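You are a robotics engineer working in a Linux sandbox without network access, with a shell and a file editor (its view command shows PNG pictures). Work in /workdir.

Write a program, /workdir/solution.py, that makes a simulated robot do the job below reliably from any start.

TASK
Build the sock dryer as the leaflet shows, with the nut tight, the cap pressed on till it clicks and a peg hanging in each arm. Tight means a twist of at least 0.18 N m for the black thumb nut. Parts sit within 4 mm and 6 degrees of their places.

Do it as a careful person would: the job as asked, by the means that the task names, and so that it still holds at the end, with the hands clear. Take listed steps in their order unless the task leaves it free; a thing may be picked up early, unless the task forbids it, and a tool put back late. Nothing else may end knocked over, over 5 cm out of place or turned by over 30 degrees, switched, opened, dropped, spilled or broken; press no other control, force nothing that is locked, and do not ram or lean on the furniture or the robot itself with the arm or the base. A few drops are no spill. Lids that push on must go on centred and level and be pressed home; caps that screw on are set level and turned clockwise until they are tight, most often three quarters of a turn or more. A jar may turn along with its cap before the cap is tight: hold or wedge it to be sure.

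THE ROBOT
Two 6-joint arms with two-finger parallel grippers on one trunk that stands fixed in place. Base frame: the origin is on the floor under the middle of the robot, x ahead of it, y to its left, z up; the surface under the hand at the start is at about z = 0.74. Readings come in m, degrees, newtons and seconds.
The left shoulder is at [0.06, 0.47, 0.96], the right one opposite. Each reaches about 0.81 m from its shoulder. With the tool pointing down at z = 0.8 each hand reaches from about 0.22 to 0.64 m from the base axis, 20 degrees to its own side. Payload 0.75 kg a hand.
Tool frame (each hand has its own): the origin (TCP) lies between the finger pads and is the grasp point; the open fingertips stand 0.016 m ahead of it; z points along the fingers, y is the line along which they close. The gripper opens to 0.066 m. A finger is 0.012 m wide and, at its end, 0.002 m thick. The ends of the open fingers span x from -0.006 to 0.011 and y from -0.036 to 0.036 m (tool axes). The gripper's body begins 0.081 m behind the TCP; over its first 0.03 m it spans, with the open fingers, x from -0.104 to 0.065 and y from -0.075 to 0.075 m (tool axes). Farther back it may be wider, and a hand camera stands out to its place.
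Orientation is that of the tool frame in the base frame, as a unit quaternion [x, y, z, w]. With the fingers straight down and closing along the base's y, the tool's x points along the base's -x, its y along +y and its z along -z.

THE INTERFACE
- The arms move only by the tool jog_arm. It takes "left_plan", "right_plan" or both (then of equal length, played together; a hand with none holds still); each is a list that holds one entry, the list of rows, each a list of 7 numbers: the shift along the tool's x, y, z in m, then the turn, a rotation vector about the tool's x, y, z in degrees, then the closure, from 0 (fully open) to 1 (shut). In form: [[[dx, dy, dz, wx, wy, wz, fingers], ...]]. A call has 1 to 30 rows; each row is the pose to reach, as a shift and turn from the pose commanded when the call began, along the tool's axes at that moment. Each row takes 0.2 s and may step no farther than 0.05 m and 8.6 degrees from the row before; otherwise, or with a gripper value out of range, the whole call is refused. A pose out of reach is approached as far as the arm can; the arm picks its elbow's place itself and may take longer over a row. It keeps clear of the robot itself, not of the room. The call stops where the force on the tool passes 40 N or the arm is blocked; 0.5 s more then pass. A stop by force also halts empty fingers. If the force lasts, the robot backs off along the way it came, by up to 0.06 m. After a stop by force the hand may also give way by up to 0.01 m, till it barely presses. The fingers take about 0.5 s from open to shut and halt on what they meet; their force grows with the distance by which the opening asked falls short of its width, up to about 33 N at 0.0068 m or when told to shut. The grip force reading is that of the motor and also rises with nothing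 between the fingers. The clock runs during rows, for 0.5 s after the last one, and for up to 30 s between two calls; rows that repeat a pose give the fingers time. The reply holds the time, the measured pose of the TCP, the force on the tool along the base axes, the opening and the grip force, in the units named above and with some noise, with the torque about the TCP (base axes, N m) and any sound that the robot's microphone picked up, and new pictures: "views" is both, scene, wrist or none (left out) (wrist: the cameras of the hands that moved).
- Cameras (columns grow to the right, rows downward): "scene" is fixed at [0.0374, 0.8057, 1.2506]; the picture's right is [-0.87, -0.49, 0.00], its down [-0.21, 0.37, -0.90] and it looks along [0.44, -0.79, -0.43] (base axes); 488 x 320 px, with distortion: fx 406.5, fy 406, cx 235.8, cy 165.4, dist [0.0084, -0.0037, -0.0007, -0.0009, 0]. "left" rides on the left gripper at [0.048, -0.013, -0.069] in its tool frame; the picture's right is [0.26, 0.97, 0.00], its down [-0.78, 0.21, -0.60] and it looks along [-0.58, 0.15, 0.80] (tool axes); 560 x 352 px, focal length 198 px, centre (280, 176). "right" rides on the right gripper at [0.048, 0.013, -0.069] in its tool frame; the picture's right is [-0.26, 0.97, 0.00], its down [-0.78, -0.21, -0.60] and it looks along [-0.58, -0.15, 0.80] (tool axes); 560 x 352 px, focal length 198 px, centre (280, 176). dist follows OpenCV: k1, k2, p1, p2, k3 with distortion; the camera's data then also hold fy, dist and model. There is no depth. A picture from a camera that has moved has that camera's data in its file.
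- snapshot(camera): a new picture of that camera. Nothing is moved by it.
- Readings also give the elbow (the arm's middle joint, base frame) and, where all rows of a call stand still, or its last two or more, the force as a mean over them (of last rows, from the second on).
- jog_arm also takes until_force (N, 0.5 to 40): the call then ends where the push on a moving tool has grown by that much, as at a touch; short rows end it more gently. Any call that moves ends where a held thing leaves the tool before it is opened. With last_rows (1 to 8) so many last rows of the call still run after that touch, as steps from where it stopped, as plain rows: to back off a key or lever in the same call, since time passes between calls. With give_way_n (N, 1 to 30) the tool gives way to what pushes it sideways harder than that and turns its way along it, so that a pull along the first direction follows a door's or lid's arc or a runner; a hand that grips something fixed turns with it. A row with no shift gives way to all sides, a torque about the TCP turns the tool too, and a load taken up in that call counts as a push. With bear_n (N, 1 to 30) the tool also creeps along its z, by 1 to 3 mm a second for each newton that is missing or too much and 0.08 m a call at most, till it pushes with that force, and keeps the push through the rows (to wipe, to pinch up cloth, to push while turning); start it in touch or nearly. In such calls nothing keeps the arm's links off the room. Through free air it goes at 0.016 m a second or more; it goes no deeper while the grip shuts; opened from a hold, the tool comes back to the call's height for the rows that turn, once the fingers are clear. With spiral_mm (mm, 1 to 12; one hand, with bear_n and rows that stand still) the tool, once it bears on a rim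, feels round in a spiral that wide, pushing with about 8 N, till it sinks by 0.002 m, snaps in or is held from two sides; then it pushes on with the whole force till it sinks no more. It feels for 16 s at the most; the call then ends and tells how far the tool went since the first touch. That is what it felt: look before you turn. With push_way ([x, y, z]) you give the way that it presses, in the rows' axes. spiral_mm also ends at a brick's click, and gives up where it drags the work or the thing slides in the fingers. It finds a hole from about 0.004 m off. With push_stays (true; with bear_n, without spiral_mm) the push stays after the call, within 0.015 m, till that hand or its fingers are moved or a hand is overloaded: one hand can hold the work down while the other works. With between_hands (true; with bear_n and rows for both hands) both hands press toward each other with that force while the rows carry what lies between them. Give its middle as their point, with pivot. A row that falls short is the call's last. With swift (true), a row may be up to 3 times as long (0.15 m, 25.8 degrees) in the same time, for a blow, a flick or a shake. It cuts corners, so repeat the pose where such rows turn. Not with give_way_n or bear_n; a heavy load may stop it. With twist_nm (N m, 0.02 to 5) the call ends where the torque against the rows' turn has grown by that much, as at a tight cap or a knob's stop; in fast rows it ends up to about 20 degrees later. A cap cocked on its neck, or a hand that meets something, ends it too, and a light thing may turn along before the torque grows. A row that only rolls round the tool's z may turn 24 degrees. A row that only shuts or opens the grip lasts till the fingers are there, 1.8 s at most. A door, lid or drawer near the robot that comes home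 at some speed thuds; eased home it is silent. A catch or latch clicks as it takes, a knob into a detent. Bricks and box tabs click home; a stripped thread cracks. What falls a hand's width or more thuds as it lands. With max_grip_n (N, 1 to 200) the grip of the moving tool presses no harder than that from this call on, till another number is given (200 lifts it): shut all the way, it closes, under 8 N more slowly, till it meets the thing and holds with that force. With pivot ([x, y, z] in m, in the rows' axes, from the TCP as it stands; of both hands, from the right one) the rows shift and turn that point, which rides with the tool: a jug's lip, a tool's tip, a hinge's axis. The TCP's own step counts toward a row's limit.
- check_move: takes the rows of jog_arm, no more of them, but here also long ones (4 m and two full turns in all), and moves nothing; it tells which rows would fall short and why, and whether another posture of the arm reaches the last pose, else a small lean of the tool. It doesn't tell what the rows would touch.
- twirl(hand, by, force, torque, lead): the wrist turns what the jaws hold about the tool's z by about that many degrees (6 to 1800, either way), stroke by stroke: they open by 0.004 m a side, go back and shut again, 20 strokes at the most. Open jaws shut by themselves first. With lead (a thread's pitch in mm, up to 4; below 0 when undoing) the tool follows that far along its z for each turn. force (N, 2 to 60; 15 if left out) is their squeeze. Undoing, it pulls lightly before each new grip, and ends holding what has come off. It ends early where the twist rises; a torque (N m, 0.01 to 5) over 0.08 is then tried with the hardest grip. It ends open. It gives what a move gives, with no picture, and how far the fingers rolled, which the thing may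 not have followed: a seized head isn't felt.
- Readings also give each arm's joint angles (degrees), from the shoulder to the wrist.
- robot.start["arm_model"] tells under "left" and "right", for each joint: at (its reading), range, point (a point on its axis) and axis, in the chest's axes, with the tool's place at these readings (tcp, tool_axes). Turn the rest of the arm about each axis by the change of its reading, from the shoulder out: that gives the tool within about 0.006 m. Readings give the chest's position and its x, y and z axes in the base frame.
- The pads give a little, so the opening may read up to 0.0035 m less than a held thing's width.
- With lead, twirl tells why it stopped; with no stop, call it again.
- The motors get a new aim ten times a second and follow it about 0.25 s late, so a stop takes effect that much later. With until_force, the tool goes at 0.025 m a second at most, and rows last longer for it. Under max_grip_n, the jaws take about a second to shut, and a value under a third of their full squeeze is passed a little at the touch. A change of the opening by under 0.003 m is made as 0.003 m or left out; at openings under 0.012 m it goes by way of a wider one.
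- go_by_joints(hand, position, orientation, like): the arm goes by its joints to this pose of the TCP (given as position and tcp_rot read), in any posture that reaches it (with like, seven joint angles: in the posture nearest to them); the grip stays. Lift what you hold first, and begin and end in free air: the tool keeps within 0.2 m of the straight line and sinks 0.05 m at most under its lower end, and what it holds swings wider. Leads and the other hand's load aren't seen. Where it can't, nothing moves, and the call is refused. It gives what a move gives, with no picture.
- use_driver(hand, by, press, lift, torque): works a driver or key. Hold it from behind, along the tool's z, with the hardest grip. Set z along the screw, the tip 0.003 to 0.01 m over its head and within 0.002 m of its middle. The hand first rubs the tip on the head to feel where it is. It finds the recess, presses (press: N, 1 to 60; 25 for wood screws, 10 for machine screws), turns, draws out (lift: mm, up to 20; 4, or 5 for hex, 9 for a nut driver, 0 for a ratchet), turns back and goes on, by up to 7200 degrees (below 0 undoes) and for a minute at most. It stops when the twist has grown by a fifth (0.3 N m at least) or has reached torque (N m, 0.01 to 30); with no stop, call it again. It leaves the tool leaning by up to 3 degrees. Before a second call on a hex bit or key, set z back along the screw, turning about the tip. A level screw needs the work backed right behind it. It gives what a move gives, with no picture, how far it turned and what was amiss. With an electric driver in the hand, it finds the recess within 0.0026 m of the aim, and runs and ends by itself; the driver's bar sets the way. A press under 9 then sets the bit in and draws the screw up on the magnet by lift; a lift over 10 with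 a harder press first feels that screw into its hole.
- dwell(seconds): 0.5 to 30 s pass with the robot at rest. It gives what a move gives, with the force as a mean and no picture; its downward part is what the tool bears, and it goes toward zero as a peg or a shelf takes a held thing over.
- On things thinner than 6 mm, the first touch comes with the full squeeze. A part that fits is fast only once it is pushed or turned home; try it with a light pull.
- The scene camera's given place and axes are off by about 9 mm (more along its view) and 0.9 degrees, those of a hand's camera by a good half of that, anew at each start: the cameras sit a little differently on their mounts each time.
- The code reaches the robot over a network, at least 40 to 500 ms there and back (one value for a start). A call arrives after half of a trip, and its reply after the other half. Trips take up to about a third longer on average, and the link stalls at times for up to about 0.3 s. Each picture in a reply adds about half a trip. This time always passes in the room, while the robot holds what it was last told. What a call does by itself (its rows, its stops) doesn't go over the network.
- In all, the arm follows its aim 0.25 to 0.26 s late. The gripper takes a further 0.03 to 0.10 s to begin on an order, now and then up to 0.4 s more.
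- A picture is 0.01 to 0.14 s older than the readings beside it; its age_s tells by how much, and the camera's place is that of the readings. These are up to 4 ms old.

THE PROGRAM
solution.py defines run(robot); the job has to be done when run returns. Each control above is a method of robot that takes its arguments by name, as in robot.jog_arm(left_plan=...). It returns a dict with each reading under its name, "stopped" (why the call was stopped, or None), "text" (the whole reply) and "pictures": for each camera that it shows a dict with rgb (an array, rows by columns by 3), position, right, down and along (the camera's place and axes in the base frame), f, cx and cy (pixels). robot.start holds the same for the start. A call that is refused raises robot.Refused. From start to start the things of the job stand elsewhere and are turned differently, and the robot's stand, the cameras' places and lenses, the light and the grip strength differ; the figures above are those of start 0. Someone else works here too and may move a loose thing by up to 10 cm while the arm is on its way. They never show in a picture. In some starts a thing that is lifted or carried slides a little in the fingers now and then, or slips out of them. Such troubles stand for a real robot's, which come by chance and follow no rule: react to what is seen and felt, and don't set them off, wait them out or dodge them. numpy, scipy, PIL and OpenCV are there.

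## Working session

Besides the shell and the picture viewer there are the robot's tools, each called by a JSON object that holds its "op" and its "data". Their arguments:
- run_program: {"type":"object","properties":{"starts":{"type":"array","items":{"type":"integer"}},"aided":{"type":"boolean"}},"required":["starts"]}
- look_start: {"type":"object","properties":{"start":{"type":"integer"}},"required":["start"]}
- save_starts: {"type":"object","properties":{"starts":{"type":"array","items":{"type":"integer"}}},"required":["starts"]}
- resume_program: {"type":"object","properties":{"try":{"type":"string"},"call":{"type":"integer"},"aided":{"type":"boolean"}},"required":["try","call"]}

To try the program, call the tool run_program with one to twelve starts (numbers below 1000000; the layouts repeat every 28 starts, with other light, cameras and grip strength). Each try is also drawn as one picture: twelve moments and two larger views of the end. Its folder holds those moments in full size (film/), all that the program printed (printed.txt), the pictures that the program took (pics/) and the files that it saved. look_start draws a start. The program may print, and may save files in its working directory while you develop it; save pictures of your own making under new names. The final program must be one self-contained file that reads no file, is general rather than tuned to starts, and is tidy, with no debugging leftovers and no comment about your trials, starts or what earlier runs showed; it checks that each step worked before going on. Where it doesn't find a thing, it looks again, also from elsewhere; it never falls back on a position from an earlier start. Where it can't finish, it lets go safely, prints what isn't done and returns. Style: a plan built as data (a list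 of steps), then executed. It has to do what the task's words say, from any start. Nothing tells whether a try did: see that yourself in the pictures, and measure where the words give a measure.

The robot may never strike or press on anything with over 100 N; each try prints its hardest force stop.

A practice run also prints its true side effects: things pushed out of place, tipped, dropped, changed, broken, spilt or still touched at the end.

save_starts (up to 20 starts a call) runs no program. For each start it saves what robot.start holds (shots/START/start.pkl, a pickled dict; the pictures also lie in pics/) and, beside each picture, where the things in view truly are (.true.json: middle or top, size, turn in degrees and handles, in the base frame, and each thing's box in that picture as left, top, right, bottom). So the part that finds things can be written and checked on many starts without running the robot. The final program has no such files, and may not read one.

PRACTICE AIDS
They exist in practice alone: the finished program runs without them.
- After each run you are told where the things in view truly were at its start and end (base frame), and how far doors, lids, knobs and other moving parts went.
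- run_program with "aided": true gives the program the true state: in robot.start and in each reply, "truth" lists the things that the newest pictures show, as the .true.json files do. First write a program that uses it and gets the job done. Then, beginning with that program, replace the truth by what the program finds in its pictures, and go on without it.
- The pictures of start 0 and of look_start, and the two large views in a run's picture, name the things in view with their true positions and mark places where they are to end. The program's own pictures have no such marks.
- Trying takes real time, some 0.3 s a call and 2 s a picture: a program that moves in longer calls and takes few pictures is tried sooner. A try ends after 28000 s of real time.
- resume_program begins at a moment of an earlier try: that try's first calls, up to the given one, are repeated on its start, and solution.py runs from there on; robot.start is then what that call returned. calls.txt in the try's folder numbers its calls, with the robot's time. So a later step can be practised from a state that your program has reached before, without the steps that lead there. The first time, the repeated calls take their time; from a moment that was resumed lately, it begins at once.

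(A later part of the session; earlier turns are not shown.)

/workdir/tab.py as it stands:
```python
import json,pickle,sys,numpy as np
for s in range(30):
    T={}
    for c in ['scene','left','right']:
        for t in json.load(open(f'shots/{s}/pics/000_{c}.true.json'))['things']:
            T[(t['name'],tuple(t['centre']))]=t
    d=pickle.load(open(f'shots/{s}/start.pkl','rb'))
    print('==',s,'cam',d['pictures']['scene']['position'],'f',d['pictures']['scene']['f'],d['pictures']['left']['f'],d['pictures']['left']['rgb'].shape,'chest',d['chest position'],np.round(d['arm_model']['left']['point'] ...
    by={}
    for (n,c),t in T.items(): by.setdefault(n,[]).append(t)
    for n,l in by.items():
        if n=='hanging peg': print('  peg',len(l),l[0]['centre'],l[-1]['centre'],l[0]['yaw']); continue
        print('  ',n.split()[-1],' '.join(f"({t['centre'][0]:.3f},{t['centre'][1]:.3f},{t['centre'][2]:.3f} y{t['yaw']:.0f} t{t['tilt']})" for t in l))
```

```bash
cd /workdir; cat src/g_plan.py src/h_work.py
```

```text
# ---------------------------------------------------------------- planning

PAD = np.array([0.005, 0, 0.011])
ROUND = turn(2, np.arange(0, 360, 10) * DEG)
EITHER_WAY = np.r_[ROUND, ROUND @ turn(0, np.pi)]
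SYMMETRY = dict(dish=ROUND, sleeve=EITHER_WAY, hub=ROUND[::6], arm=ROUND[:1], disc=EITHER_WAY, nut=ROUND, cap=ROUND, peg=ROUND[::18])
HANDOVER_COST = 3
ALOFT = at(z=2)


def tool_at(place, heading, tilt, roll):
    """The tool with its pads at a place, tilted from straight down towards a heading (degrees)."""
    return place @ turn(2, heading * DEG) @ turn(1, -tilt * DEG) @ DOWN @ turn(2, roll * DEG) @ at(*-PAD)


@cache
def grasps(kind):
    """The ways to hold a part: the tool's pose in the part's frame, the width held, and a cost."""
    def family(width, cost, xs, zs, headings, tilts, frame=EYE):
        x, z, heading, tilt, roll = grid(xs, zs, headings, tilts, [0, 180])
        return tool_at(at(x, 0, z) @ frame, heading, tilt, roll), np.full(len(x), width), cost(x, z, tilt) + 0 * x

    upper, every = np.arange(0, 91, 10), np.arange(0, 181, 10)
    if kind == 'arm':
        sets = [family(0.0092, lambda x, z, tilt: 12 * (x + 0.04) + abs(tilt) / 150, [-0.04, -0.02, 0, 0.015], [0.01], [0], np.arange(-165, 181, 15)),
                family(0.0129, lambda x, z, tilt: 10 * (x + 0.04) + abs(tilt) / 150, [-0.025, -0.005, 0.015], [0.0096], [0], np.arange(-60, 61, 15), turn(0, np.pi / 2)),
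                family(0.0129, lambda x, z, tilt: 10 * (x + 0.04) + abs(tilt) / 150, [-0.025, -0.005, 0.015], [0.0096], [0], np.arange(-60, 61, 15), turn(0, -np.pi / 2)),
                family(0.0264, lambda x, z, tilt: 2, [RING], [0.011], [-135, -120, -105, -90, -75, -60, -45, 45, 60, 75, 90, 105, 120, 135, 180], np.arange(15, 76, 15))]
    elif kind == 'peg':
        sets = [family(0.022, lambda x, z, tilt: tilt / 200, [0], [0.025], np.arange(0, 180, 15), np.arange(0, 106, 15)),
                family(0.0072, lambda x, z, tilt: 0.5, [0], [0.004], [0], np.arange(60, 136, 15))]
    else:
        width, heights, headings, tilts = dict(dish=(0.0254, [0.008, 0.014], [0], every), sleeve=(0.026, [-0.01, 0, 0.008, 0.014], [0], upper),
                                               hub=(0.058, [0, 0.006], [0, 15, 30, 45], every), disc=(0.0542, [0.002, 0.004, 0.006], [0], upper),
                                               nut=(0.0312, [0.003, 0.005], [0], every), cap=(0.018, [-0.003, 0.001], [0], every))[kind]
        sets = [family(width, lambda x, z, tilt: 30 * abs(z) + tilt / 200, [0], heights, headings, tilts)]
    tools, widths, costs = map(np.concatenate, zip(*sets))
    part = Space(EYE, [Thing(kind, ALOFT).points()])
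    clear = [part.hand_gap(ALOFT @ tool, width + 0.006) > 0.001 and part.hand_gap(ALOFT @ tool @ at(z=-0.015), opening(width)) > 0.002
             for tool, width in zip(tools, widths)]
    return tools[clear], widths[clear], costs[clear]


def cheapest(bounds, price):
    """The cheapest choice, given what each costs at least and a function that gives a choice's cost and result."""
    best = np.inf, None
    for index in zip(*np.unravel_index(np.argsort(bounds, axis=None), np.shape(bounds))):
        if not bounds[index] < best[0] - 0.1:
            break
        best = min(best, price(*index), key=lambda choice: choice[0])
    return best


def ease(arm, tools):
    """The better posture for each tool pose, and how awkward it is."""
    q = np.nan_to_num(arm.postures(tools))
    margin = np.minimum(q - LOW, HIGH - q).min(-1)
    cost = (2 * ramp(q[..., 2], 55 * DEG, 22 * DEG) ** 2 + 2 * ramp(abs(q[..., 4]), 28 * DEG, 8 * DEG) + ramp(margin, 25 * DEG, 5 * DEG)
            + 0.1 * abs(q[..., 3]) + 0.03 * abs(q[..., 5]))
    cost = np.where((margin > 5 * DEG) & (q[..., 2] > 22 * DEG) & (abs(q[..., 4]) > 8 * DEG), cost, np.inf)
    return np.where((cost[0] <= cost[1])[..., None], q[0], q[1]), cost.min(0)


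def opening(width):
    return min(width + 0.016, OPEN)


def backed(tool, distance=0.05):
    """The tool drawn back from a grasp, along its fingers and a little upwards."""
    return tool @ at(*distance * unit(np.array([0.3 * tool[2, 0], 0, -1])))


class Space:
    """Obstacles as points over the table."""

    def __init__(self, layout, points):
        self.to_board, self.points = inv(layout), np.concatenate(points).astype(np.float32)
        self.tall = self.points[self.points[:, 2] > 0.8][::3]

    def hand_gap(self, tool, width, load=None):
        """How far a hand, and its load (kind, pose in the hand), stay from the obstacles."""
        local = carry(inv(tool).astype(np.float32), self.points)
        local = local[(abs(local - np.float32([-0.01, 0, -0.07])) < np.float32([0.14, 0.14, 0.2])).all(1)]
        gaps = [PALM.distance(local) - 0.003, FINGER.distance(np.c_[local[:, 0], abs(local[:, 1]) - width / 2, local[:, 2]])]
        tips = FINGER.corners + [0, width / 2, 0]
        corners = [tips, tips * [1, -1, 1], PALM.corners * 1.03]
        if load:
            gaps.append(SHAPES[load[0]].distance(carry(inv(load[1]), local)))
            corners.append(carry(load[1], SHAPES[load[0]].corners))
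        corners = carry(self.to_board @ tool, np.concatenate(corners))
        return min(*gaps, (corners[:, 2] - np.where(over_board(*corners.T[:2]) > -0.004, BOARD, TABLE)).min())

    def gap(self, arm, path, width, load=None, enough=0.0):
        """The least gap of hand and forearm along a path; ends early under enough."""
        least = ROOM
        for _, fore, tool in zip(*arm.frames(path)):
            local = carry(inv(fore), self.tall)
            local[:, 0] -= np.clip(local[:, 0], 0, FOREARM)
            least = min(least, self.hand_gap(tool, width, load), norm(local).min(initial=1) - 0.05)
            if least < enough:
                break
        return least

    def stroke(self, arm, q, tools, width, load=None):
        """What it costs to take the tool from a posture through some poses (inf: it can't be done)."""
        line = [arm.tool(q)]
        for T in tools:
            line += list(blend(line[-1], T, int(apart(line[-1], T)[0] / 0.015) + 1))
        if self.hand_gap(line[0], width) < 0.001 or (path := arm.trace(np.array(line), q)) is None:
            return np.inf
        strain = max(0, ease(arm, np.array(line))[1].max() - ease(arm, line[0])[1])
        gap = self.gap(arm, path, width, load, 0.001) if strain < np.inf else 0
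        return strain + 1.5 * ramp(gap, 0.007, 0.001) ** 2 if gap >= 0.001 else np.inf

    def route(self, arm, goal):
        """Postures that lead the arm to a goal, clear of everything."""
        load = arm.held and (arm.held.kind, arm.in_hand)
        ends = [min(self.gap(arm, q[None], arm.width, load, -1) - 0.001, 0.02) for q in (arm.q, goal)]

        @cache
        def free(a, b):
            path = arm.between([stops[a], stops[b]], 0.015)
            tools = arm.tool(path)
            if tools[:, 0, 3].min() < min(0.2, tools[0, 0, 3], tools[-1, 0, 3]) - 0.005:
                return False
            near = [ends[k] + 0.25 * apart(tools, arm.tool(stops[k]))[0] for k in (0, 1)]
            needs = np.minimum(np.minimum(*near), 0.02)
            return all(self.gap(arm, path[i:i + 1], arm.width, load) >= needs[i] for i in RANDOM.permutation(len(path)))

        stops = [arm.q, goal] + [q - [0, lift, 0, 0, 0, 0] for q in (arm.q, goal) for lift in (8 * DEG, 20 * DEG)]
        for spread in np.linspace(0.1, 0.7, 60):
            q = arm.q + (goal - arm.q) * RANDOM.random() + RANDOM.normal(size=6) * spread * [0.6, 0.5, 0.7, 1, 1, 1] - [0, 0.2, 0, 0, 0, 0]
            stops.append(np.clip(q, LOW + [0.1, 0.1, 0.4, 0.1, 0.1, 0.1], HIGH - 0.1))
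        lengths = norm((np.array(stops)[:, None] - stops) * [1, 1, 1, 0.4, 0.4, 0.2]) + 0.1
        while True:
            before, way = dijkstra(lengths, indices=0, return_predecessors=True)[1], [1]
            while way[-1] > 0:
                way.append(before[way[-1]])
            if way[-1] < 0:
                raise Setback(f'no free way for the {arm.side} arm')
            blocked = next((pair for pair in zip(way, way[1:]) if not free(*sorted(pair))), None)
            if not blocked:
                return [stops[i] for i in way[-2::-1]]
            lengths[blocked] = lengths[blocked[::-1]] = np.inf


class Reach:
    """For each grasp, the best way for an arm to meet a part at one of some poses and to lift it by a height."""

    def __init__(self, space, arm, holds, poses, lift):
        self.space, self.arm, self.holds, self.lift = space, arm, holds, lift
        self.tools = poses[None] @ holds[0][:, None]
        self.q, self.costs = ease(arm, self.tools)
        self.bounds = self.costs.min(1)
        self.best = cache(lambda k: cheapest(self.costs[k], lambda s: self.price(k, s)))

    def price(self, k, s):
        q, tool, width = self.q[k, s], self.tools[k, s], self.holds[1][k]
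        cost = self.costs[k, s] + self.space.stroke(self.arm, q, [backed(tool)], opening(width))
        if cost < np.inf:
            cost += self.space.stroke(self.arm, q, [at(z=self.lift) @ tool], width + 0.008)
        return cost, q


def hand_points(tool, width):
    return np.concatenate([carry(tool, PALM.skin[::2, :3])] + [Thing('finger', tool @ side @ at(0, width / 2), FINGER).points() for side in (EYE, MIRROR)])


def passing_cost(first, first_width, second, second_width):
    """How well two hands get along on one part (inf: they would touch)."""
    gap = ROOM
    for a, a_width, b, b_width in ((first, first_width, second, second_width), (second, second_width, first, first_width)):
        if gap > 0.003:
            space = Space(EYE, [hand_points(ALOFT @ a, a_width)])
            gap = min(gap, *[space.hand_gap(ALOFT @ b @ at(z=-back), width) for back, width in ((0, b_width), (0, opening(b_width)), (0.025, opening(b_width)))])
    return HANDOVER_COST + 1.5 * ramp(gap, 0.012, 0.003) + ramp(first[:3, 2] @ second[:3, 2], 0, 0.8) if gap > 0.003 else np.inf


class Chooser:
    """Chooses the hands and grasps that bring a part from where it is to one of some goal poses."""

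    def __init__(self, space, arms, kind, goals, lift):
        self.space, self.arms, self.kind, self.holds = space, arms, kind, grasps(kind)
        self.goals, self.lift = goals, lift
        self.ends = {arm: Reach(space, arm, self.holds, goals, lift) for arm in arms}
        self.turns = SYMMETRY[kind][::max(1, len(SYMMETRY[kind]) // 12)]

    def end(self, arm, k):
        return self.ends[arm].best(k)[0] + self.holds[2][k]

    def onward(self, arm, grasp, width, passes):
        """Cost and choice of the other hand's grasp, for a part to be passed on once or twice."""
        tools, widths, costs = self.holds
        tools = self.turns[None] @ tools[:, None]
        facing = HANDOVER_COST + ramp(tools[..., :3, 2] @ grasp[:3, 2], 0, 0.8)
        facing[norm(tools[..., :3, 3] - 0.02 * tools[..., :3, 2] - grasp[:3, 3] + 0.02 * grasp[:3, 2]) < 0.03] = np.inf
        if passes == 1:
            rest, bounds = lambda k, s: self.end(arm.other, k), (self.ends[arm.other].bounds + costs)[:, None]
        else:
            rest = lambda k, s: self.onward(arm.other, tools[k, s], widths[k], 1)[0] + costs[k] / 2
            bounds = costs[:, None] / 2 + HANDOVER_COST + self.least_end(arm) + 0.5

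        def price(k, s):
            if passes == 1 and rest(k, s) == np.inf:
                return np.inf, None
            cost = passing_cost(grasp, width, tools[k, s], widths[k])
            return cost + (rest(k, s) if cost < np.inf else 0), (tools[k, s], widths[k])
        return cheapest(facing + bounds, price)

    @cache
    def least_end(self, arm):
        return cheapest(self.ends[arm].bounds + self.holds[2], lambda k: (self.end(arm, k), k))[0]

    def from_table(self, parts):
        """The part to take, the arm, its posture at the grasp, and the width to hold."""
        starts = [(part, arm, Reach(self.space, arm, self.holds, part.T @ SYMMETRY[self.kind], 0.05)) for part in parts for arm in self.arms]
        tools, widths, costs = self.holds
        bounds = [[reach.bounds + rest for rest in (self.ends[arm].bounds + costs, costs / 2 + HANDOVER_COST + self.least_end(arm.other) + 0.5,
                                                    costs / 2 + 2 * HANDOVER_COST + self.least_end(arm) + 1)] for _, arm, reach in starts]

        def price(i, passes, k):
            part, arm, reach = starts[i]
            cost, q = reach.best(k)
            if cost < np.inf:
                cost += self.onward(arm, tools[k], widths[k], passes)[0] + costs[k] / 2 if passes else self.end(arm, k)
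            return cost, (part, arm, q, widths[k], passes)
        return cheapest(np.array(bounds), price)

    def from_hand(self, arm):
        """Cost and posture for putting the held part in place with the present grasp."""
        holds = inv(arm.in_hand)[None], [arm.grip]
        return Reach(self.space, arm, holds, self.goals, self.lift).best(0)


def meeting(space, giver, grasp, width):
    """Postures at which one hand offers its part and the other takes it with a grasp."""
    poses = at(*RANDOM.uniform([0.3, -0.12, 0.9], [0.44, 0.12, 1.1], (3000, 3)).T)
    poses[:, :3, :3] = Rotation.random(3000, random_state=RANDOM).as_matrix()
    (first, first_cost), (second, second_cost) = ease(giver, poses @ inv(giver.in_hand)), ease(giver.other, poses @ grasp)

    def price(i):
        cost = first_cost[i] + second_cost[i]
        for arm, q, wide in ((giver, first[i], giver.grip), (giver.other, second[i], width)):
            if min(space.gap(arm, q[None], OPEN, arm.held and (arm.held.kind, arm.in_hand)), arm.tool(q)[0, 3] - 0.2) < 0.02:
                return np.inf, None
            cost += space.stroke(arm, q, [arm.tool(q) @ at(z=-0.06)], opening(wide))
        forearms = [carry(arm.frames(q)[1], np.linspace([0, 0, 0], [FOREARM, 0, 0], 8)) for arm, q in ((giver, first[i]), (giver.other, second[i]))]
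        return cost if norm(forearms[0][:, None] - forearms[1]).min() > 0.16 else np.inf, (first[i], second[i])
    return cheapest(first_cost + second_cost + 3 * (poses[:, 2, 3] - 0.9), price)[1]


def viewpoint(space, arm, spot, blinds, distance, elevation, unlike=()):
    """A posture from which the arm's camera sees a spot well, from another side than the given places."""
    count = 3000
    heading, rise = RANDOM.uniform(0, 2 * np.pi, count), elevation * DEG + RANDOM.normal(size=count) * 12 * DEG
    away = distance * RANDOM.uniform(0.9, 1.6, count)
    aim = turn(2, RANDOM.uniform(0, 2 * np.pi, count)) @ turn(0, RANDOM.uniform(-28, -12, count) * DEG)
    cameras = at(*spot) @ turn(2, heading) @ turn(1, -rise - np.pi / 2) @ at(z=-away) @ aim
    q, cost = ease(arm, cameras @ inv(arm.mount))
    cost = 0.5 * cost + 1.5 * away / distance + abs(rise - elevation * DEG) * 1.5 + 0.1 * abs(q - arm.q).sum(1)
    for place in unlike:
        cost += 2 * (unit(cameras[:, :3, 3] - spot) @ unit(place - spot)) ** 2

    def price(i):
        if arm.tool(q[i])[0, 3] < 0.2 or space.gap(arm, q[i:i + 1], OPEN) < 0.02:
            return np.inf, None
        return cost[i] + 4 * hidden(spot + ring(0.012, 0.003, 8), cameras[i, :3, 3], blinds, 0).mean(), q[i]
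    return cheapest(cost, price)[1]


# ---------------------------------------------------------------- the workplace

COUNTS = dict(dish=1, hub=1, disc=1, arm=6, sleeve=2, nut=1, cap=1, peg=6)
HOME = (0.30, 0.35, 1.06, 0, 0, 0)
# Poses to look from, for the left hand: place, heading, tilt and roll. The right hand mirrors them.
OVERVIEWS = [(0.33, 0.27, 1.06, 0, 0, 0), (0.40, 0.16, 1.06, -40, 10, 0), (0.42, 0.36, 1.06, -80, 25, 0),
             (0.50, 0.25, 1.06, -20, 20, -150), (0.42, 0.2, 1.06, 60, 10, 0)]
# Places on the board to look at from near by, for each hand.
PATCHES = dict(left=[(-0.13, 0.22), (-0.13, 0.42), (0.02, 0.45), (0.03, 0.3), (0.15, 0.35), (0.15, 0.2), (0.02, 0.17), (-0.05, 0.33)],
               right=[(-0.12, -0.12), (-0.13, -0.35), (0.0, -0.38), (0.13, -0.38), (0.13, -0.2), (0.0, -0.18)])


def keep_outs():
    """Walls before the leaflet and before the things at the table's end, in the board's frame."""
    y, z = grid(np.arange(-0.6, -0.03, 0.012), np.arange(0, 0.26, 0.012))
    x, h = grid(np.arange(-0.22, 0.5, 0.012), np.arange(0, 0.16, 0.012))
    return np.r_[np.c_[0.16 + 0.25 * z + 0.2 * np.maximum(y + 0.15, 0), y, TABLE + z], np.c_[x, 0.62 + 0.2 * h, TABLE + h]]


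class Workplace:
    """What is known of the table, and the means to look at it and to get about."""

    def __init__(self, robot):
        self.robot = robot
        self.arms = left, right = Arm(robot, 'left'), Arm(robot, 'right')
        left.other, right.other = right, left
        self.layout, self.fixed, self.loose, self.placed = None, [], [], []

    def things(self):
        return self.fixed + self.placed + self.loose

    def space(self, arm=None):
        """The obstacles; for an arm that moves now, the other arm is one too."""
        points = [thing.points() for thing in self.things()] + [carry(self.layout, keep_outs())]
        return Space(self.layout, points + ([arm.other.points()] if arm else []))

    def travel(self, arm, q):
        if q is None:
            raise Setback(f'the {arm.side} arm has no place to go')
        if not arm.follow(self.space(arm).route(arm, q) if self.layout is not None else [q]):
            raise Setback(f'the {arm.side} arm was stopped on its way')

    def posture(self, arm, x, y, z, heading, tilt, roll):
        q, cost = ease(arm, tool_at(at(x, y * arm.way, z), heading * arm.way, tilt, roll * arm.way))
        return q if cost < np.inf else None

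    def park(self, arm):
        home = self.posture(arm, *HOME)
        if abs(arm.q - home).max() > 8 * DEG:
            self.travel(arm, home)

    def snap(self, *arms):
        arms[0].call('dwell', seconds=0.5)
        return [Picture(arm, self.robot.snapshot(camera=arm.side)['pictures'][arm.side]) for arm in arms]

    def sight(self, pictures, free=None, blinds=()):
        """Fits new pictures to what stands fast, and the free things to the pictures."""
        free = free or {}
        marks = [thing for thing in self.things() if thing not in free]
        fit(pictures, marks, widths=(2, 1.5, 1), play=2 * CAMERA_PLAY, blinds=[*free, *blinds])
        if free:
            fit(pictures, [*marks, *free], free, widths=(4, 3, 2, 1.5), blinds=blinds)
            shares = fit(pictures, [*marks, *free], free, widths=(1.5, 1, 1), blinds=blinds)
            for thing in free:
                thing.rating, thing.seen = shares[thing]
        calibrate(pictures)

    def view(self, arm, spot, distance=0.17, elevation=65, unlike=()):
        """A picture of a spot."""
        self.travel(arm, viewpoint(self.space(arm), arm, spot, self.things() + arm.other.hand(), distance, elevation, unlike))
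        return self.snap(arm)[0]

    def survey(self):
        """Finds the board, calibrates both arms on it and finds the parts."""
        pictures = []
        for arm in self.arms:
            arm.follow([arm.q - [0, 2 * max(0.01, 1.06 - arm.tool()[2, 3]), 0, 0, 0, 0]])
        for arm in self.arms:
            self.park(arm)
        for arm in self.arms:
            for view in OVERVIEWS:
                self.travel(arm, self.posture(arm, *view))
                pictures += self.snap(arm)
            self.park(arm)
        self.layout = find_board(pictures)
        align(pictures, self.layout, 40)
        self.fixed = [Thing('board', self.layout), Thing('mast', self.layout)]
        self.loose = [Thing('peg', self.layout @ at(0.0755, -0.175 - 0.047 * k, 0.789) @ turn(2, np.pi / 2)) for k in range(6)]
        for arm in self.arms:
            for spot in carry(self.layout, np.array([(x, y, 0.77) for x, y in PATCHES[arm.side]])):
                pictures.append(self.view(arm, spot, 0.19, 70, [pictures[-1].T[:3, 3]]))
            self.park(arm)
        align(pictures, self.layout, 7)
        for _ in range(2):
            self.gather(pictures, COUNTS)
            fit(pictures, self.things(), {thing: LOOSE for thing in self.loose}, widths=(1.5, 1, 1), play=2 * CAMERA_PLAY)
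            self.relearn(pictures)

    def relearn(self, pictures):
        for picture in pictures:
            picture.arm.sightings.clear()
            fit([picture], self.things(), widths=(1, 1), play=3 * CAMERA_PLAY)
        calibrate(pictures)

    def missing(self, kind):
        return COUNTS[kind] - sum(thing and thing.kind == kind or 0 for thing in self.things() + [arm.held for arm in self.arms])

    def gather(self, pictures, kinds):
        """Searches the pictures for the parts that are missing."""
        for picture in pictures:
            picture.view = picture.clear(self.things())
        volume = cache(lambda colour: Volume(pictures, colour, self.layout, np.array([-0.25, -0.55, TABLE - 0.002]), np.array([0.32, 0.6, 0.81])))
        for kind in kinds:
            if self.missing(kind):
                for thing in self.things()[1:]:
                    volume(SHAPES[kind].colour).erase(thing)
                self.loose += search(kind, pictures, volume(SHAPES[kind].colour), self.things(), self.missing(kind))
```

```bash
cd /workdir; cat src/i_build.py dev.py s1.py mk.py off.py t22.py; ls runs start0 start0/pics
```

```text
# ---------------------------------------------------------------- handling parts

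class Builder(Workplace):

    def resting(self, part):
        return spread(part, at(*part.T[:3, 3]), (3, 3, 0.7), (1.2, 1.2, 5))

    def gripped(self, arm):
        arm.held.T = arm.tool() @ arm.in_hand
        return spread(arm.held, arm.tool() @ at(*PAD), (2, 0.7, 2), (1.5, 5, 1.5))

    def grip(self, arm, part, width, force):
        arm.fingers(0, force)
        if not -0.005 < arm.width - width < 0.003:
            arm.fingers(opening(width))
            arm.glide(backed(arm.tool()))
            raise Setback(f'the {part.kind} is not between the fingers')
        arm.held, arm.grip, arm.gripped_width = part, width, arm.width

    def pick(self, part, arm, q, width):
        grasp = inv(part.T) @ arm.tool(q)
        self.travel(arm, arm.trace(blend(arm.tool(q), backed(arm.tool(q)), 5), q)[-1])
        arm.fingers(OPEN)
        picture, = self.snap(arm)
        self.sight([picture], {part: self.resting(part)})
        if part.rating < 0.6:
            raise Setback(f'the {part.kind} is not where it was')
        tool = arm.tool() @ inv(picture.tool()) @ part.T @ grasp
        arm.fingers(opening(width))
        arm.settle(backed(tool, 0.028), 0.002, 2)
        arm.settle(tool, 0.0015, 2)
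        arm.in_hand = inv(picture.tool() @ inv(arm.tool(picture.q)) @ arm.tool()) @ part.T
        arm.in_hand[1, 3] = inv(grasp)[1, 3]
        self.grip(arm, part, width, 25)
        self.loose.remove(part)
        arm.glide(at(z=0.05) @ arm.tool())

    def inspect(self, holder, lookers, free=None):
        """Measures how the part sits in the hand."""
        pictures = self.snap(*lookers)
        self.sight(pictures, {holder.held: self.gripped(holder), **(free or {})})
        holder.in_hand = inv(holder.tool()) @ holder.held.T
        return pictures

    def hand_over(self, giver, grasp, width):
        taker, part = giver.other, giver.held
        offer, take = meeting(self.space(), giver, grasp, width)
        self.park(taker)
        self.travel(giver, offer)
        self.travel(taker, taker.trace(blend(taker.tool(take), taker.tool(take) @ at(z=-0.05), 5), take)[-1])
        taker.fingers(OPEN)
        picture = self.inspect(giver, [taker, giver])[0]
        slip = taker.tool() @ inv(picture.tool())
        taker.fingers(opening(width))
        taker.settle(slip @ part.T @ grasp @ at(z=-0.028), 0.002, 2)
        taker.settle(slip @ part.T @ grasp, 0.0012, 3)
        taker.in_hand = inv(taker.tool()) @ slip @ part.T
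        taker.in_hand[1, 3] = inv(grasp)[1, 3]
        self.grip(taker, part, width, 25)
        giver.fingers(opening(giver.grip))
        giver.held = None
        giver.glide(giver.tool() @ at(z=-0.05))
        self.park(giver)

    def bring(self, kind, goals, lift):
        """Gets a part into a hand that can put it at one of the goals. Gives the arm and its posture there."""
        parts = [thing for thing in self.loose if thing.kind == kind]
        chooser = Chooser(self.space(), self.arms, kind, goals, lift)
        cost, choice = chooser.from_table(parts)
        if not choice:
            raise Setback(f'no grasp brings the {kind} to its place')
        part, arm, q, width, passes = choice
        self.park(arm.other)
        self.pick(part, arm, q, width)
        self.inspect(arm, [arm])
        for left in range(passes, 0, -1):
            self.hand_over(arm, *Chooser(self.space(), self.arms, kind, goals, lift).onward(arm, inv(arm.in_hand), arm.grip, left)[1])
            arm = arm.other
            self.inspect(arm, [arm])
        return arm, Chooser(self.space(), self.arms, kind, goals, lift).from_hand(arm)[1]

    def hover(self, arm, q, lift, spot, free=None):
        """Holds the part over its place, with the other hand watching. Gives the part's pose at its place."""
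        goal = arm.tool(q) @ arm.in_hand
        self.travel(arm, arm.trace(blend(arm.tool(q), at(z=lift) @ arm.tool(q), 12), q)[-1])
        space = self.space(arm.other)
        space = Space(self.layout, [space.points, hand_points(arm.tool(q), OPEN), hand_points(backed(arm.tool(q)), OPEN)])
        self.travel(arm.other, viewpoint(space, arm.other, spot, self.things() + arm.hand(), 0.11, 20, [arm.camera(arm.q)[:3, 3]]))
        for _ in range(2):
            self.inspect(arm, [arm, arm.other], free)
            arm.settle(at(z=lift) @ goal @ inv(arm.in_hand), 0.0008)
        return goal

    def let_go(self, arm):
        part = arm.held
        arm.fingers(opening(arm.grip))
        arm.held = None
        self.placed.append(part)
        arm.glide(backed(arm.tool()))

    def stack(self, kind, height):
        goals = self.layout @ at(z=height) @ turn(2, 30 * DEG) @ SYMMETRY[kind]
        bottom = height + SHAPES[kind].corners[:, 2].min()
        lift = MAST_TOP + 0.012 - bottom
        arm, q = self.bring(kind, goals, lift)
        goal = self.hover(arm, q, lift, carry(self.layout, np.array([[0, 0, MAST_TOP + 0.005]]))[0])
        for z in [lift - 0.022, *np.arange(lift - 0.04, 0, -0.02), 0]:
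            arm.glide(at(z=z) @ goal @ inv(arm.in_hand), step=0.005)
            print('  down', round(z, 3), np.round(1000 * ((arm.tool() @ arm.in_hand)[:3, 3] - goal[:3, 3] - [0, 0, z]), 1), arm.reply[arm.side + '_contact_force'], arm.width)
            if (arm.tool() @ arm.in_hand)[2, 3] - goal[2, 3] - z > 0.008:
                raise Setback('stuck')
        part = arm.held
        part.T = goal
        self.let_go(arm)
        self.sight(self.snap(arm, arm.other), {part: spread(part, goal, (1, 1, 3), (1, 1, 3))})
        print('  placed', np.round(six(inv(goal) @ part.T) / [.001, .001, .001, DEG, DEG, DEG], 1), part.rating)


import pickle, time, traceback, os, io, base64
np.set_printoptions(precision=3, suppress=True, linewidth=200)
class Rec:
    def __init__(s, robot, n0=0): s.r, s.start, s.Refused, s.log, s.n, s.t = robot, robot.start, robot.Refused, [], n0, 0
    def __getattr__(s, name):
        if name.startswith('__'): raise AttributeError(name)
        def f(**kw):
            r = getattr(s.r, name)(**kw); s.n += 1; s.t = r.get('time_s', s.t)
            s.log.append((name, kw, {k: ({c: {**p, 'rgb': cv2.imencode('.png', p['rgb'])[1]} for c, p in v.items()} if k == 'pictures' else v) for k, v in r.items()}))
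            if r.get('stopped'): print('   STOP', s.n, name, r['stopped'])
            for k in r:
                if 'sound' in k or 'reach' in k: print('   NOTE', s.n, k, r[k])
            return r
        return f
def fmt(T): return np.round(six(T) / [.001, .001, .001, DEG, DEG, DEG], 1)
def overlay(p, things, free, sc=2):
    im = cv2.resize(np.ascontiguousarray(p.rgb[..., ::-1]), None, fx=sc, fy=sc, interpolation=cv2.INTER_CUBIC)
    for t in things:
        for u in p.project(carry(t.T, p.outline(t, things)[:, :3]))[0]:
            cv2.circle(im, tuple(np.round((u + .5) * sc - .5).astype(int)), 1, (0, 0, 255) if t in free else (0, 255, 0), -1)
    return im
_sight = Workplace.sight
def sight(self, pictures, free=None, blinds=(), **kw):
    before = {t: t.T for t in free or {}}
    r = _sight(self, pictures, free, blinds, **kw)
    things = list(dict.fromkeys([*self.things(), *(free or {}), *blinds]))
    print('   sight', self.robot.n, *[f'{t.kind} {t.rating:.2f}/{t.seen:.0f} {fmt(inv(T) @ t.T)}' for t, T in before.items()], *[f'{p.arm.side[0]} {1000 * apart(p.T, p.guess)[0]:.1f}' for p in pictures])
    cv2.imwrite(f'o{self.robot.n:04d}.jpg', np.hstack([overlay(p, things, free or {}) for p in pictures[:2]]), [cv2.IMWRITE_JPEG_QUALITY, 80])
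    return r
Workplace.sight = sight
_from_table = Chooser.from_table
def from_table(self, parts):
    t = time.time(); cost, c = _from_table(self, parts)
    if c: print(f'   plan {time.time() - t:.1f}s cost {cost:.1f}', c[1].side, 'passes', c[4], 'w', c[3], 'part', np.round(c[0].T[:3, 3], 3), 'pad', np.round(carry(inv(c[0].T) @ c[1].tool(c[2]), PAD[None])[0], 3), 'z', np.round(c[1].tool(c[2])[:3, 2], 2), 'q', np.round(c[2] / DEG))
    return cost, c
Chooser.from_table = from_table
class Pk(pickle.Pickler):
    def persistent_id(s, o):
        if isinstance(o, Rec): return ('robot',)
        if isinstance(o, Shape): return ('shape', next(k for k, v in SHAPES.items() if v is o))
        if isinstance(o, type) and globals().get(o.__name__) is o and o.__name__ in ('Builder', 'Arm', 'Thing'): return ('class', o.__name__)
def checkpoint(b, name):
    with open(f'ck_{name}.pkl', 'wb') as f: Pk(f).dump((b, b.robot.n))
    print('CK', name, 'call', b.robot.n, 't', round(b.robot.t), flush=True)
def restore(data, rec):
    u = pickle.Unpickler(io.BytesIO(data)); u.persistent_load = lambda i: rec if i[0] == 'robot' else SHAPES[i[1]] if i[0] == 'shape' else globals()[i[1]]
    b, rec.n = u.load()
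    return b
def run(robot):
    rec = Rec(robot)
    try:
        b = restore(base64.b64decode(RESUME), rec) if RESUME else Builder(rec)
        if RESUME: [a.read(robot.start) for a in b.arms]
        script(b)
    except Exception:
        print(traceback.format_exc(-3)[-900:])
    pickle.dump((rec.log, robot.start), open('log.pkl', 'wb'))
def script(b):
    b.survey(); print([(t.kind,round(getattr(t,'rating',0),2)) for t in b.loose[6:]]); checkpoint(b,'survey')
    for i,(k,z) in enumerate([('dish',.782),('sleeve',.824),('sleeve',.866),('hub',.8987)]):
        b.stack(k,z); checkpoint(b,f'{k}{i}')
import sys,glob,base64
src=''.join(open(f).read() for f in sorted(glob.glob('src/[a-k]_*.py')))
res=base64.b64encode(open(sys.argv[2],'rb').read()).decode() if len(sys.argv)>2 else ''
open('solution.py','w').write(src+open('dev.py').read()+f'\nRESUME={res!r}\n'+open(sys.argv[1]).read())
compile(open('solution.py').read(),'solution.py','exec')
import glob,pickle,time,sys,json
for f in sorted(glob.glob('src/[a-k]_*.py')): exec(compile(open(f).read(),f,'exec'))
np.set_printoptions(precision=3,suppress=True,linewidth=220)
class Fake:
    Refused=KeyError
    def __init__(s,st): s.start=st
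def survey(run):
    L,st=pickle.load(open(f'runs/{run}/log.pkl','rb')); rb=Fake(st); A={s:Arm(rb,s) for s in ('left','right')}; P=[]; truth={}; A['left'].other,A['right'].other=A['right'],A['left']
    for r in L:
        for a in A.values(): a.read(r)
        for s in r.get('pictures',{}):
            p=Picture(A[s],r['pictures'][s]); p.tag=r['tag']; P.append(p)
        for t in r.get('truth',[]): truth[(t['name'],*[round(c/.004) for c in t['centre']])]=t
    T=[]
    for t in truth.values():
        if not any(u['name']==t['name'] and norm(np.array(u['centre'])-t['centre'])<.004 for u in T): T.append(t)
    pegs=[t['centre'] for t in T if t['name']=='hanging peg']
    return A,P,T,at(pegs[0][0]-.076,max(p[1] for p in pegs)+.175)
RUNS=sorted(f.split('/')[1] for f in glob.glob('runs/01[12]_*/log.pkl'))
def draw(p,things,sc=2,hands=False,gamma=1.):
    im=cv2.resize((255*(p.rgb[...,::-1]/255.)**gamma).astype(np.uint8),None,fx=sc,fy=sc,interpolation=cv2.INTER_CUBIC)
    def dots(P,c):
        uv,z=p.project(P)
        for u in uv[z>.005]:
            if abs(u).max()<3000: cv2.circle(im,tuple(np.round((u+.5)*sc-.5).astype(int)),1 if sc>1.9 else 0,c,-1)
    for t in things: dots(carry(t.T,p.outline(t,things)[:,:3]),(0,255,0) if t.kind in('board','mast') else (0,0,255))
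    if hands:
        for t in p.arm.hand(p.q,p.width)[1:]+p.other.hand(p.other_q,p.other_width):
            c=carry(p.T@inv(p.arm.camera(p.q))@t.T if t.T[:3,3].tolist() and norm(t.T[:3,3]-p.T[:3,3])<.11 else t.T,t.shape.corners).reshape(-1,2,4,3)
            for b in c:
                for i in range(4):
                    for u,v in ((b[0,i],b[1,i]),(b[0,i],b[0,i-1]),(b[1,i],b[1,i-1])): dots(np.linspace(u,v,40),(255,255,0))
    return im
def sheet(ims,cols,out='v/a.png'):
    ims=list(ims)+[0*ims[0]]*(-len(ims)%cols); cv2.imwrite(out,np.vstack([np.hstack(ims[i:i+cols]) for i in range(0,len(ims),cols)]))
KIND={'peg dish':'dish','mast sleeve':'sleeve','dryer hub':'hub','dryer arm':'arm','hanging peg':'peg'}
def kind_of(t):
    return KIND.get(t['name']) or ('disc' if t['size'][0]>.05 else 'nut' if t['size'][0]>.03 else 'cap')
def true_things(T,lay,L):
    out=[]
    for t in T:
        if t['tilt']==0: 
            th=Thing(kind_of(t),L@inv(lay)@at(*t['centre'])@turn(2,t['yaw']*DEG)); th.T0=th.T; out.append(th)
    return out
def prepared(run,widths=(3,2,1.5,1)):
    A,P,T,lay=survey(run); H=[p for p in P if p.tag[0]=='h']
    L=find_board(H); align(H,L,40); align(P,L,7); fixed=[Thing('board',L),Thing('mast',L)]; parts=true_things(T,lay,L)
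    print(run,'match',np.round(np.sort([p.match for p in P])[:6],2))
    for k in range(0):
        for a in A.values(): a.sightings.clear()
        for p in P:
            p.reset(); p.res=fit([p],fixed+parts,widths=widths,play=4*CAMERA_PLAY)
        calibrate(P)
    return A,P,T,lay,L,fixed,parts
import os
def crop(p,t,things,size=330,r=None,dots=True,gamma=1.):
    c,z=p.project(t.T[None,:3,3]); c=c[0]; r=(r or 1.25*norm(t.shape.corners).max())*p.f/z[0]; s=size/(2*r)
    M=np.array([[s,0,size/2-s*c[0]],[0,s,size/2-s*c[1]]]); im=cv2.warpAffine((255*(p.rgb[...,::-1]/255.)**gamma).astype(np.uint8),M,(size,size),flags=cv2.INTER_CUBIC)
    if dots:
        for o in things:
            for u in p.project(carry(o.T,p.outline(o,things)[:,:3]))[0]:
                u=u*s+M[:,2]
                if abs(u).max()<2000: cv2.circle(im,tuple(np.round(u).astype(int)),1,(0,0,255) if o is t else (0,255,0),-1)
    return im

def cached(run):
    f=f'runs/{run}/cal.pkl'
    if not os.path.exists(f):
        A,P,T,lay,L,fixed,parts=prepared(run); pickle.dump((L,{s:(a.errors,a.sightings) for s,a in A.items()},[p.T for p in P]),open(f,'wb'))
    A,P,T,lay=survey(run); L,E,Ts=pickle.load(open(f,'rb'))
    for s,a in A.items(): a.errors,a.sightings=E[s]
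    for p,t in zip(P,Ts): p.reset(); p.T=t
    return A,P,T,lay,L,[Thing('board',L),Thing('mast',L)],true_things(T,lay,L)
exec(open('off.py').read())
def mock(run):
    A,P,T,lay,L,fixed,parts=cached(run); b=Builder(A['left'].robot); b.arms=(A['left'],A['right']); b.layout=L
    K=[Thing(k,t) for k,t in pickle.load(open(f'runs/{run}/found.pkl','rb'))]; b.fixed=K[:2]; b.loose=K[2:]
    return b,lay
if __name__=='__main__':
  for k in COUNTS: t=time.time(); print(k,len(grasps(k)[0]),round(time.time()-t,1),end='; ')
  for run in [r for r in RUNS if r.split('start')[1] in sys.argv[1].split(',')]:
    b,lay=mock(run); print('\n',run,lay[:2,3]); L=b.layout
    steps=[('dish',L@at(z=.782)@ROUND,.221),('sleeve',L@at(z=.824)@EITHER_WAY,.179),('sleeve',L@at(z=.866)@EITHER_WAY,.137),('hub',L@at(z=.8987)@turn(2,30*DEG)@ROUND[::6],.095)]
    arms=[L@turn(2,a*DEG)@at(SOCKET-TENON,0,.9075) for a in(30,330,90,270,150,210)]
    steps+=[('arm',a[None],.03) for a in arms]+[('disc',L@at(z=.9282)@EITHER_WAY,.058),('nut',L@at(z=.941)@ROUND,.05),('cap',L@at(z=.968)@ROUND,.03)]+[('peg',a@at(RING,0,-.002)@ROUND,.06) for a in arms]
    for kind,goals,lift in steps:
        t=time.time(); parts=[p for p in b.loose if p.kind==kind]
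        if not parts: continue
        ch=Chooser(b.space(),b.arms,kind,goals,lift); cost,c=ch.from_table(parts)
        if not c: print(kind,'NONE',round(time.time()-t,1),[round(ch.least_end(a),1) for a in b.arms]); p=parts[0]
        else: p=c[0]; print(kind,f'{time.time()-t:.1f}s cost {cost:.1f}',c[1].side,'passes',c[4],'w',c[3],'pad',carry(inv(p.T)@c[1].tool(c[2]),PAD[None])[0],'tilt',round(np.arccos(-c[1].tool(c[2])[2,2])/DEG),[round(float(ch.least_end(a)),1) for a in b.arms],flush=True)
        b.loose.remove(p); p.T=goals[0]; b.placed.append(p)
runs:
002_start1
004_start0
005_start0
006_start0
007_start0
008_start0
009_start1
009_start2
010_start1
010_start2
010_start3
010_start4
011_start0
011_start19
011_start20
011_start22
011_start26
011_start7
012_start10
012_start11
012_start13
012_start16
012_start22
012_start23
012_start25
012_start26
012_start27
012_start7

start0:
pics

start0/pics:
000_left.json
000_left.png
000_right.json
000_right.png
000_scene.json
000_scene.png
```

View /workdir/start0/pics/000_scene.png

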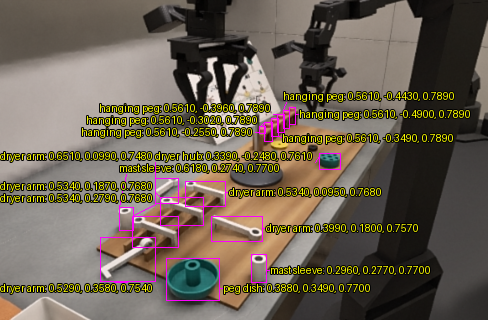

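```bash
cd /workdir; export OMP_NUM_THREADS=1 OPENBLAS_NUM_THREADS=1; python3 tab.py | head -40; python3 mk.py s1.py; wc solution.py
```

```text
== 0 cam [0.0374 0.8057 1.2506] f 406.5 197.7 (352, 560, 3) chest [-0.0001, -0.0, 0.9599] [0.06 0.47 0.  ]
   dish (0.388,0.349,0.770 y-117 t0)
   sleeve (0.296,0.277,0.770 y25 t0) (0.618,0.274,0.770 y-71 t0)
   hub (0.339,-0.248,0.761 y121 t0)
   arm (0.529,0.358,0.754 y-111 t88) (0.534,0.279,0.768 y0 t0) (0.399,0.180,0.757 y-171 t10) (0.534,0.187,0.768 y0 t0) (0.651,0.099,0.748 y-77 t10) (0.534,0.095,0.768 y0 t0)
  peg 6 [0.561, -0.255, 0.789] [0.561, -0.49, 0.789] -90.0
== 1 cam [3.0000e-04 8.1010e-01 1.1874e+00] f 442.0 197.7 (352, 560, 3) chest [0.0001, 0.0001, 0.9599] [0.06 0.47 0.  ]
   dish (0.341,0.311,0.770 y-112 t0)
   sleeve (0.429,0.174,0.770 y94 t0) (0.333,0.166,0.770 y-164 t0)
   hub (0.404,-0.242,0.761 y124 t0)
   arm (0.520,0.356,0.752 y97 t15) (0.534,0.279,0.768 y0 t0) (0.534,0.233,0.768 y0 t0) (0.534,0.187,0.768 y0 t0) (0.656,0.090,0.748 y-82 t10) (0.534,0.095,0.768 y0 t0)
  peg 6 [0.561, -0.255, 0.789] [0.561, -0.49, 0.789] -90.0
== 2 cam [-0.351   0.4251  1.3294] f 415.5 197.7 (352, 560, 3) chest [-0.0001, -0.0, 0.96] [0.06 0.47 0.  ]
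   dish (0.303,0.344,0.770 y-128 t0)
   sleeve (0.424,0.193,0.770 y121 t0) (0.657,0.164,0.752 y-98 t90)
   hub (0.506,-0.338,0.761 y176 t0)
   arm (0.525,0.365,0.752 y82 t15) (0.534,0.279,0.768 y0 t0) (0.534,0.233,0.768 y0 t0) (0.436,0.328,0.754 y96 t13) (0.534,0.141,0.768 y0 t0) (0.534,0.095,0.768 y0 t0)
  peg 6 [0.561, -0.255, 0.789] [0.561, -0.49, 0.789] -90.0
== 3 cam [-0.4509  0.8125  1.3294] f 442.0 197.7 (352, 560, 3) chest [-0.0, 0.0001, 0.9599] [0.06 0.47 0.  ]
   dish (0.441,0.383,0.770 y44 t0)
   sleeve (0.496,0.261,0.770 y65 t0) (0.710,0.349,0.752 y-100 t90)
   hub (0.500,-0.218,0.761 y47 t0)
   arm (0.574,0.427,0.752 y-151 t5) (0.584,0.329,0.768 y0 t0) (0.584,0.283,0.768 y0 t0) (0.374,0.219,0.757 y-61 t10) (0.584,0.191,0.768 y0 t0) (0.584,0.145,0.768 y0 t0)
  peg 6 [0.611, -0.205, 0.789] [0.611, -0.44, 0.789] -90.0
== 4 cam [-0.3992  0.502   1.1651] f 442.0 197.7 (352, 560, 3) chest [0.0001, -0.0001, 0.96] [0.06 0.47 0.  ]
   dish (0.338,0.260,0.770 y-111 t0)
   sleeve (0.433,0.247,0.770 y-167 t0) (0.675,0.093,0.761 y-171 t0)
   hub (0.396,-0.250,0.761 y31 t0)
   arm (0.490,0.363,0.754 y-30 t90) (0.534,0.279,0.768 y0 t0) (0.534,0.233,0.768 y0 t0) (0.534,0.187,0.768 y0 t0) (0.659,0.194,0.748 y109 t10) (0.534,0.095,0.768 y0 t0)
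  peg 6 [0.561, -0.255, 0.789] [0.561, -0.49, 0.789] -90.0
== 5 cam [-0.418   0.9142  1.3714] f 442.0 197.7 (352, 560, 3) chest [0.0002, -0.0, 0.9601] [0.06 0.47 0.  ]
   dish (0.394,0.371,0.770 y174 t0)
   sleeve (0.322,0.279,0.770 y1 t0) (0.619,0.346,0.770 y-87 t0)
   hub (0.436,-0.207,0.761 y159 t0)
   arm (0.534,0.375,0.768 y0 t0) (0.534,0.329,0.768 y0 t0) (0.534,0.283,0.768 y0 t0) (0.534,0.237,0.768 y0 t0) (0.534,0.191,0.768 y0 t0) (0.645,0.210,0.748 y-101 t10)
  peg 6 [0.561, -0.205, 0.789] [0.561, -0.44, 0.789] -90.0
== 6 cam [0.2985 0.9129 1.1063] f 442.0 197.7 (352, 560, 3) chest [0.0001, 0.0, 0.9599] [0.06 0.47 0.  ]
   dish (0.390,0.245,0.770 y90 t0)
   sleeve (0.303,0.184,0.770 y73 t0) (0.318,0.116,0.770 y-72 t0)
   hub (0.343,-0.249,0.761 y178 t0)
 1438  9232 74763 solution.py
```

{"op": "run_program", "data": {"starts": [0], "aided": true}}

```text
start 0: the program ran to its end; ended at 238 s after 124 calls; force stops 0; side effects: sd dish is still touched; picture: runs/013_start0/film.png
truly, at the start (base frame, m): peg dish middle [0.388, 0.349, 0.77], turned -117.0 degrees; mast sleeve middle [0.296, 0.277, 0.77], turned 25.0 degrees; mast sleeve middle [0.618, 0.274, 0.77], turned -71.0 degrees; dryer hub middle [0.339, -0.248, 0.761], turned 121.0 degrees; dryer arm middle [0.529, 0.358, 0.754], turned -111.0 degrees; hanging peg middle [0.561, -0.255, 0.789], turned -90.0 degrees; dryer arm middle [0.534, 0.279, 0.768], turned 0.0 degrees; hanging peg middle [0.561, -0.302, 0.789], turned -90.0 degrees; dryer arm middle [0.399, 0.18, 0.757], turned -171.0 degrees; hanging peg middle [0.561, -0.349, 0.789], turned -90.0 degrees; dryer arm middle [0.534, 0.187, 0.768], turned 0.0 degrees; hanging peg middle [0.561, -0.396, 0.789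], turned -90.0 degrees; dryer arm middle [0.651, 0.099, 0.748], turned -77.0 degrees; hanging peg middle [0.561, -0.443, 0.789], turned -90.0 degrees; dryer arm middle [0.534, 0.095, 0.768], turned 0.0 degrees; hanging peg middle [0.561, -0.49, 0.789], turned -90.0 degrees
truly, at the end (base frame, m): peg dish middle [0.487, -0.08, 0.79], turned 2.0 degrees; mast sleeve middle [0.296, 0.277, 0.77], turned 25.0 degrees; mast sleeve middle [0.618, 0.274, 0.77], turned -71.0 degrees; dryer hub middle [0.339, -0.248, 0.761], turned 121.0 degrees; dryer arm middle [0.529, 0.358, 0.754], turned -111.0 degrees; dryer arm middle [0.534, 0.279, 0.768], turned 0.0 degrees; hanging peg middle [0.561, -0.302, 0.789], turned -90.0 degrees; dryer arm middle [0.399, 0.18, 0.757], turned -171.0 degrees; hanging peg middle [0.561, -0.349, 0.789], turned -90.0 degrees; dryer arm middle [0.534, 0.187, 0.768], turned 0.0 degrees; hanging peg middle [0.561, -0.396, 0.789], turned -90.0 degrees; dryer arm middle [0.651, 0.099, 0.748], turned -77.0 degrees; hanging peg middle [0.561, -0.443, 0.789], turned -90.0 degrees; dryer arm middle [0.534, 0.095, 0.768], turned 0.0 degrees; hanging peg middle [0.561, -0.49, 0.789], turned -90.0 degrees; clamp disc middle [0.517, -0.297, 0.753], turned -176.0 degrees
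[('dish', np.float64(0.9)), ('hub', np.float64(0.92)), ('disc', np.float64(0.97)), ('arm', np.float64(0.94)), ('arm', np.float64(0.94)), ('arm', np.float64(0.88)), ('arm', np.float64(0.76)), ('arm', np.float64(0.9)), ('arm', np.float64(0.93)), ('sleeve', np.float64(0.92)), ('sleeve', np.float64(0.9)), ('nut', np.float64(0.9)), ('cap', np.float64(0.86))]
CK survey call 84 t 144
   plan 4.6s cost 1.8 left passes 0 w 0.0254 part [0.382 0.349 0.77 ] pad [ 0.    -0.     0.008] z [-0.53 -0.56 -0.64] q [  2.  43.  97. -38.  82. -27.]
   sight 88 dish 0.99/338 [ 0.4 -0.4  0.6  0.2 -0.1 -1.7] l 0.7
   sight 95 dish 0.93/263 [-0.3  0.2  0.9 -0.1  0.1 -0.2] l 0.4
   sight 101 dish 0.93/495 [ 0.   0.4 -0.3  0.3 -0.2 -0. ] l 0.5 r 0.5
   sight 107 dish 0.91/500 [ 0.   0.  -0.3 -0.1  0.  -0.8] l 0.6 r 0.4
  down 0.199 [ 0.4 -0.2  3.8] [1.1, -2.1, -0.1] 0.0233
  down 0.181 [0.3 1.  0. ] [-0.3, -0.4, 0.7] 0.0233
  down 0.161 [ 0.4 -0.2  0.5] [0.3, -1.0, 0.6] 0.0233
  down 0.141 [ 0.6 -0.1  0.7] [-0.6, -1.4, 0.6] 0.0233
  down 0.121 [ 0.1 -0.   0.6] [0.3, -0.6, 0.4] 0.0233
  down 0.101 [-0.5 -0.6  0.4] [0.7, -0.9, 1.1] 0.0233
  down 0.081 [-0.8 -0.5  0. ] [0.0, 0.7, 0.3] 0.0233
  down 0.061 [-0.8 -0.5  0.7] [1.1, -1.2, 0.7] 0.0233
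  down 0.041 [-0.5 -0.3 -0.2] [-0.1, 0.7, -0.3] 0.0233
  down 0.021 [-0.1 -0.1  0. ] [-1.9, 2.5, 0.4] 0.0233
  down 0.001 [ 1.2 -1.1  7.2] [-11.6, 14.1, 9.2] 0.0233
  down 0 [ 1.5 -1.1  8.1] [-7.4, 6.7, 8.1] 0.0233
Traceback (most recent call last):
  File "solution.py", line 1429, in run
    script(b)
    ~~~~~~^^^
  File "solution.py", line 1438, in script
    b.stack(k,z); checkpoint(b,f'{k}{i}')
    ~~~~~~~^^^^^
  File "solution.py", line 1368, in stack
    raise Setback('stuck')
<run_path>.Setback: stuck
```

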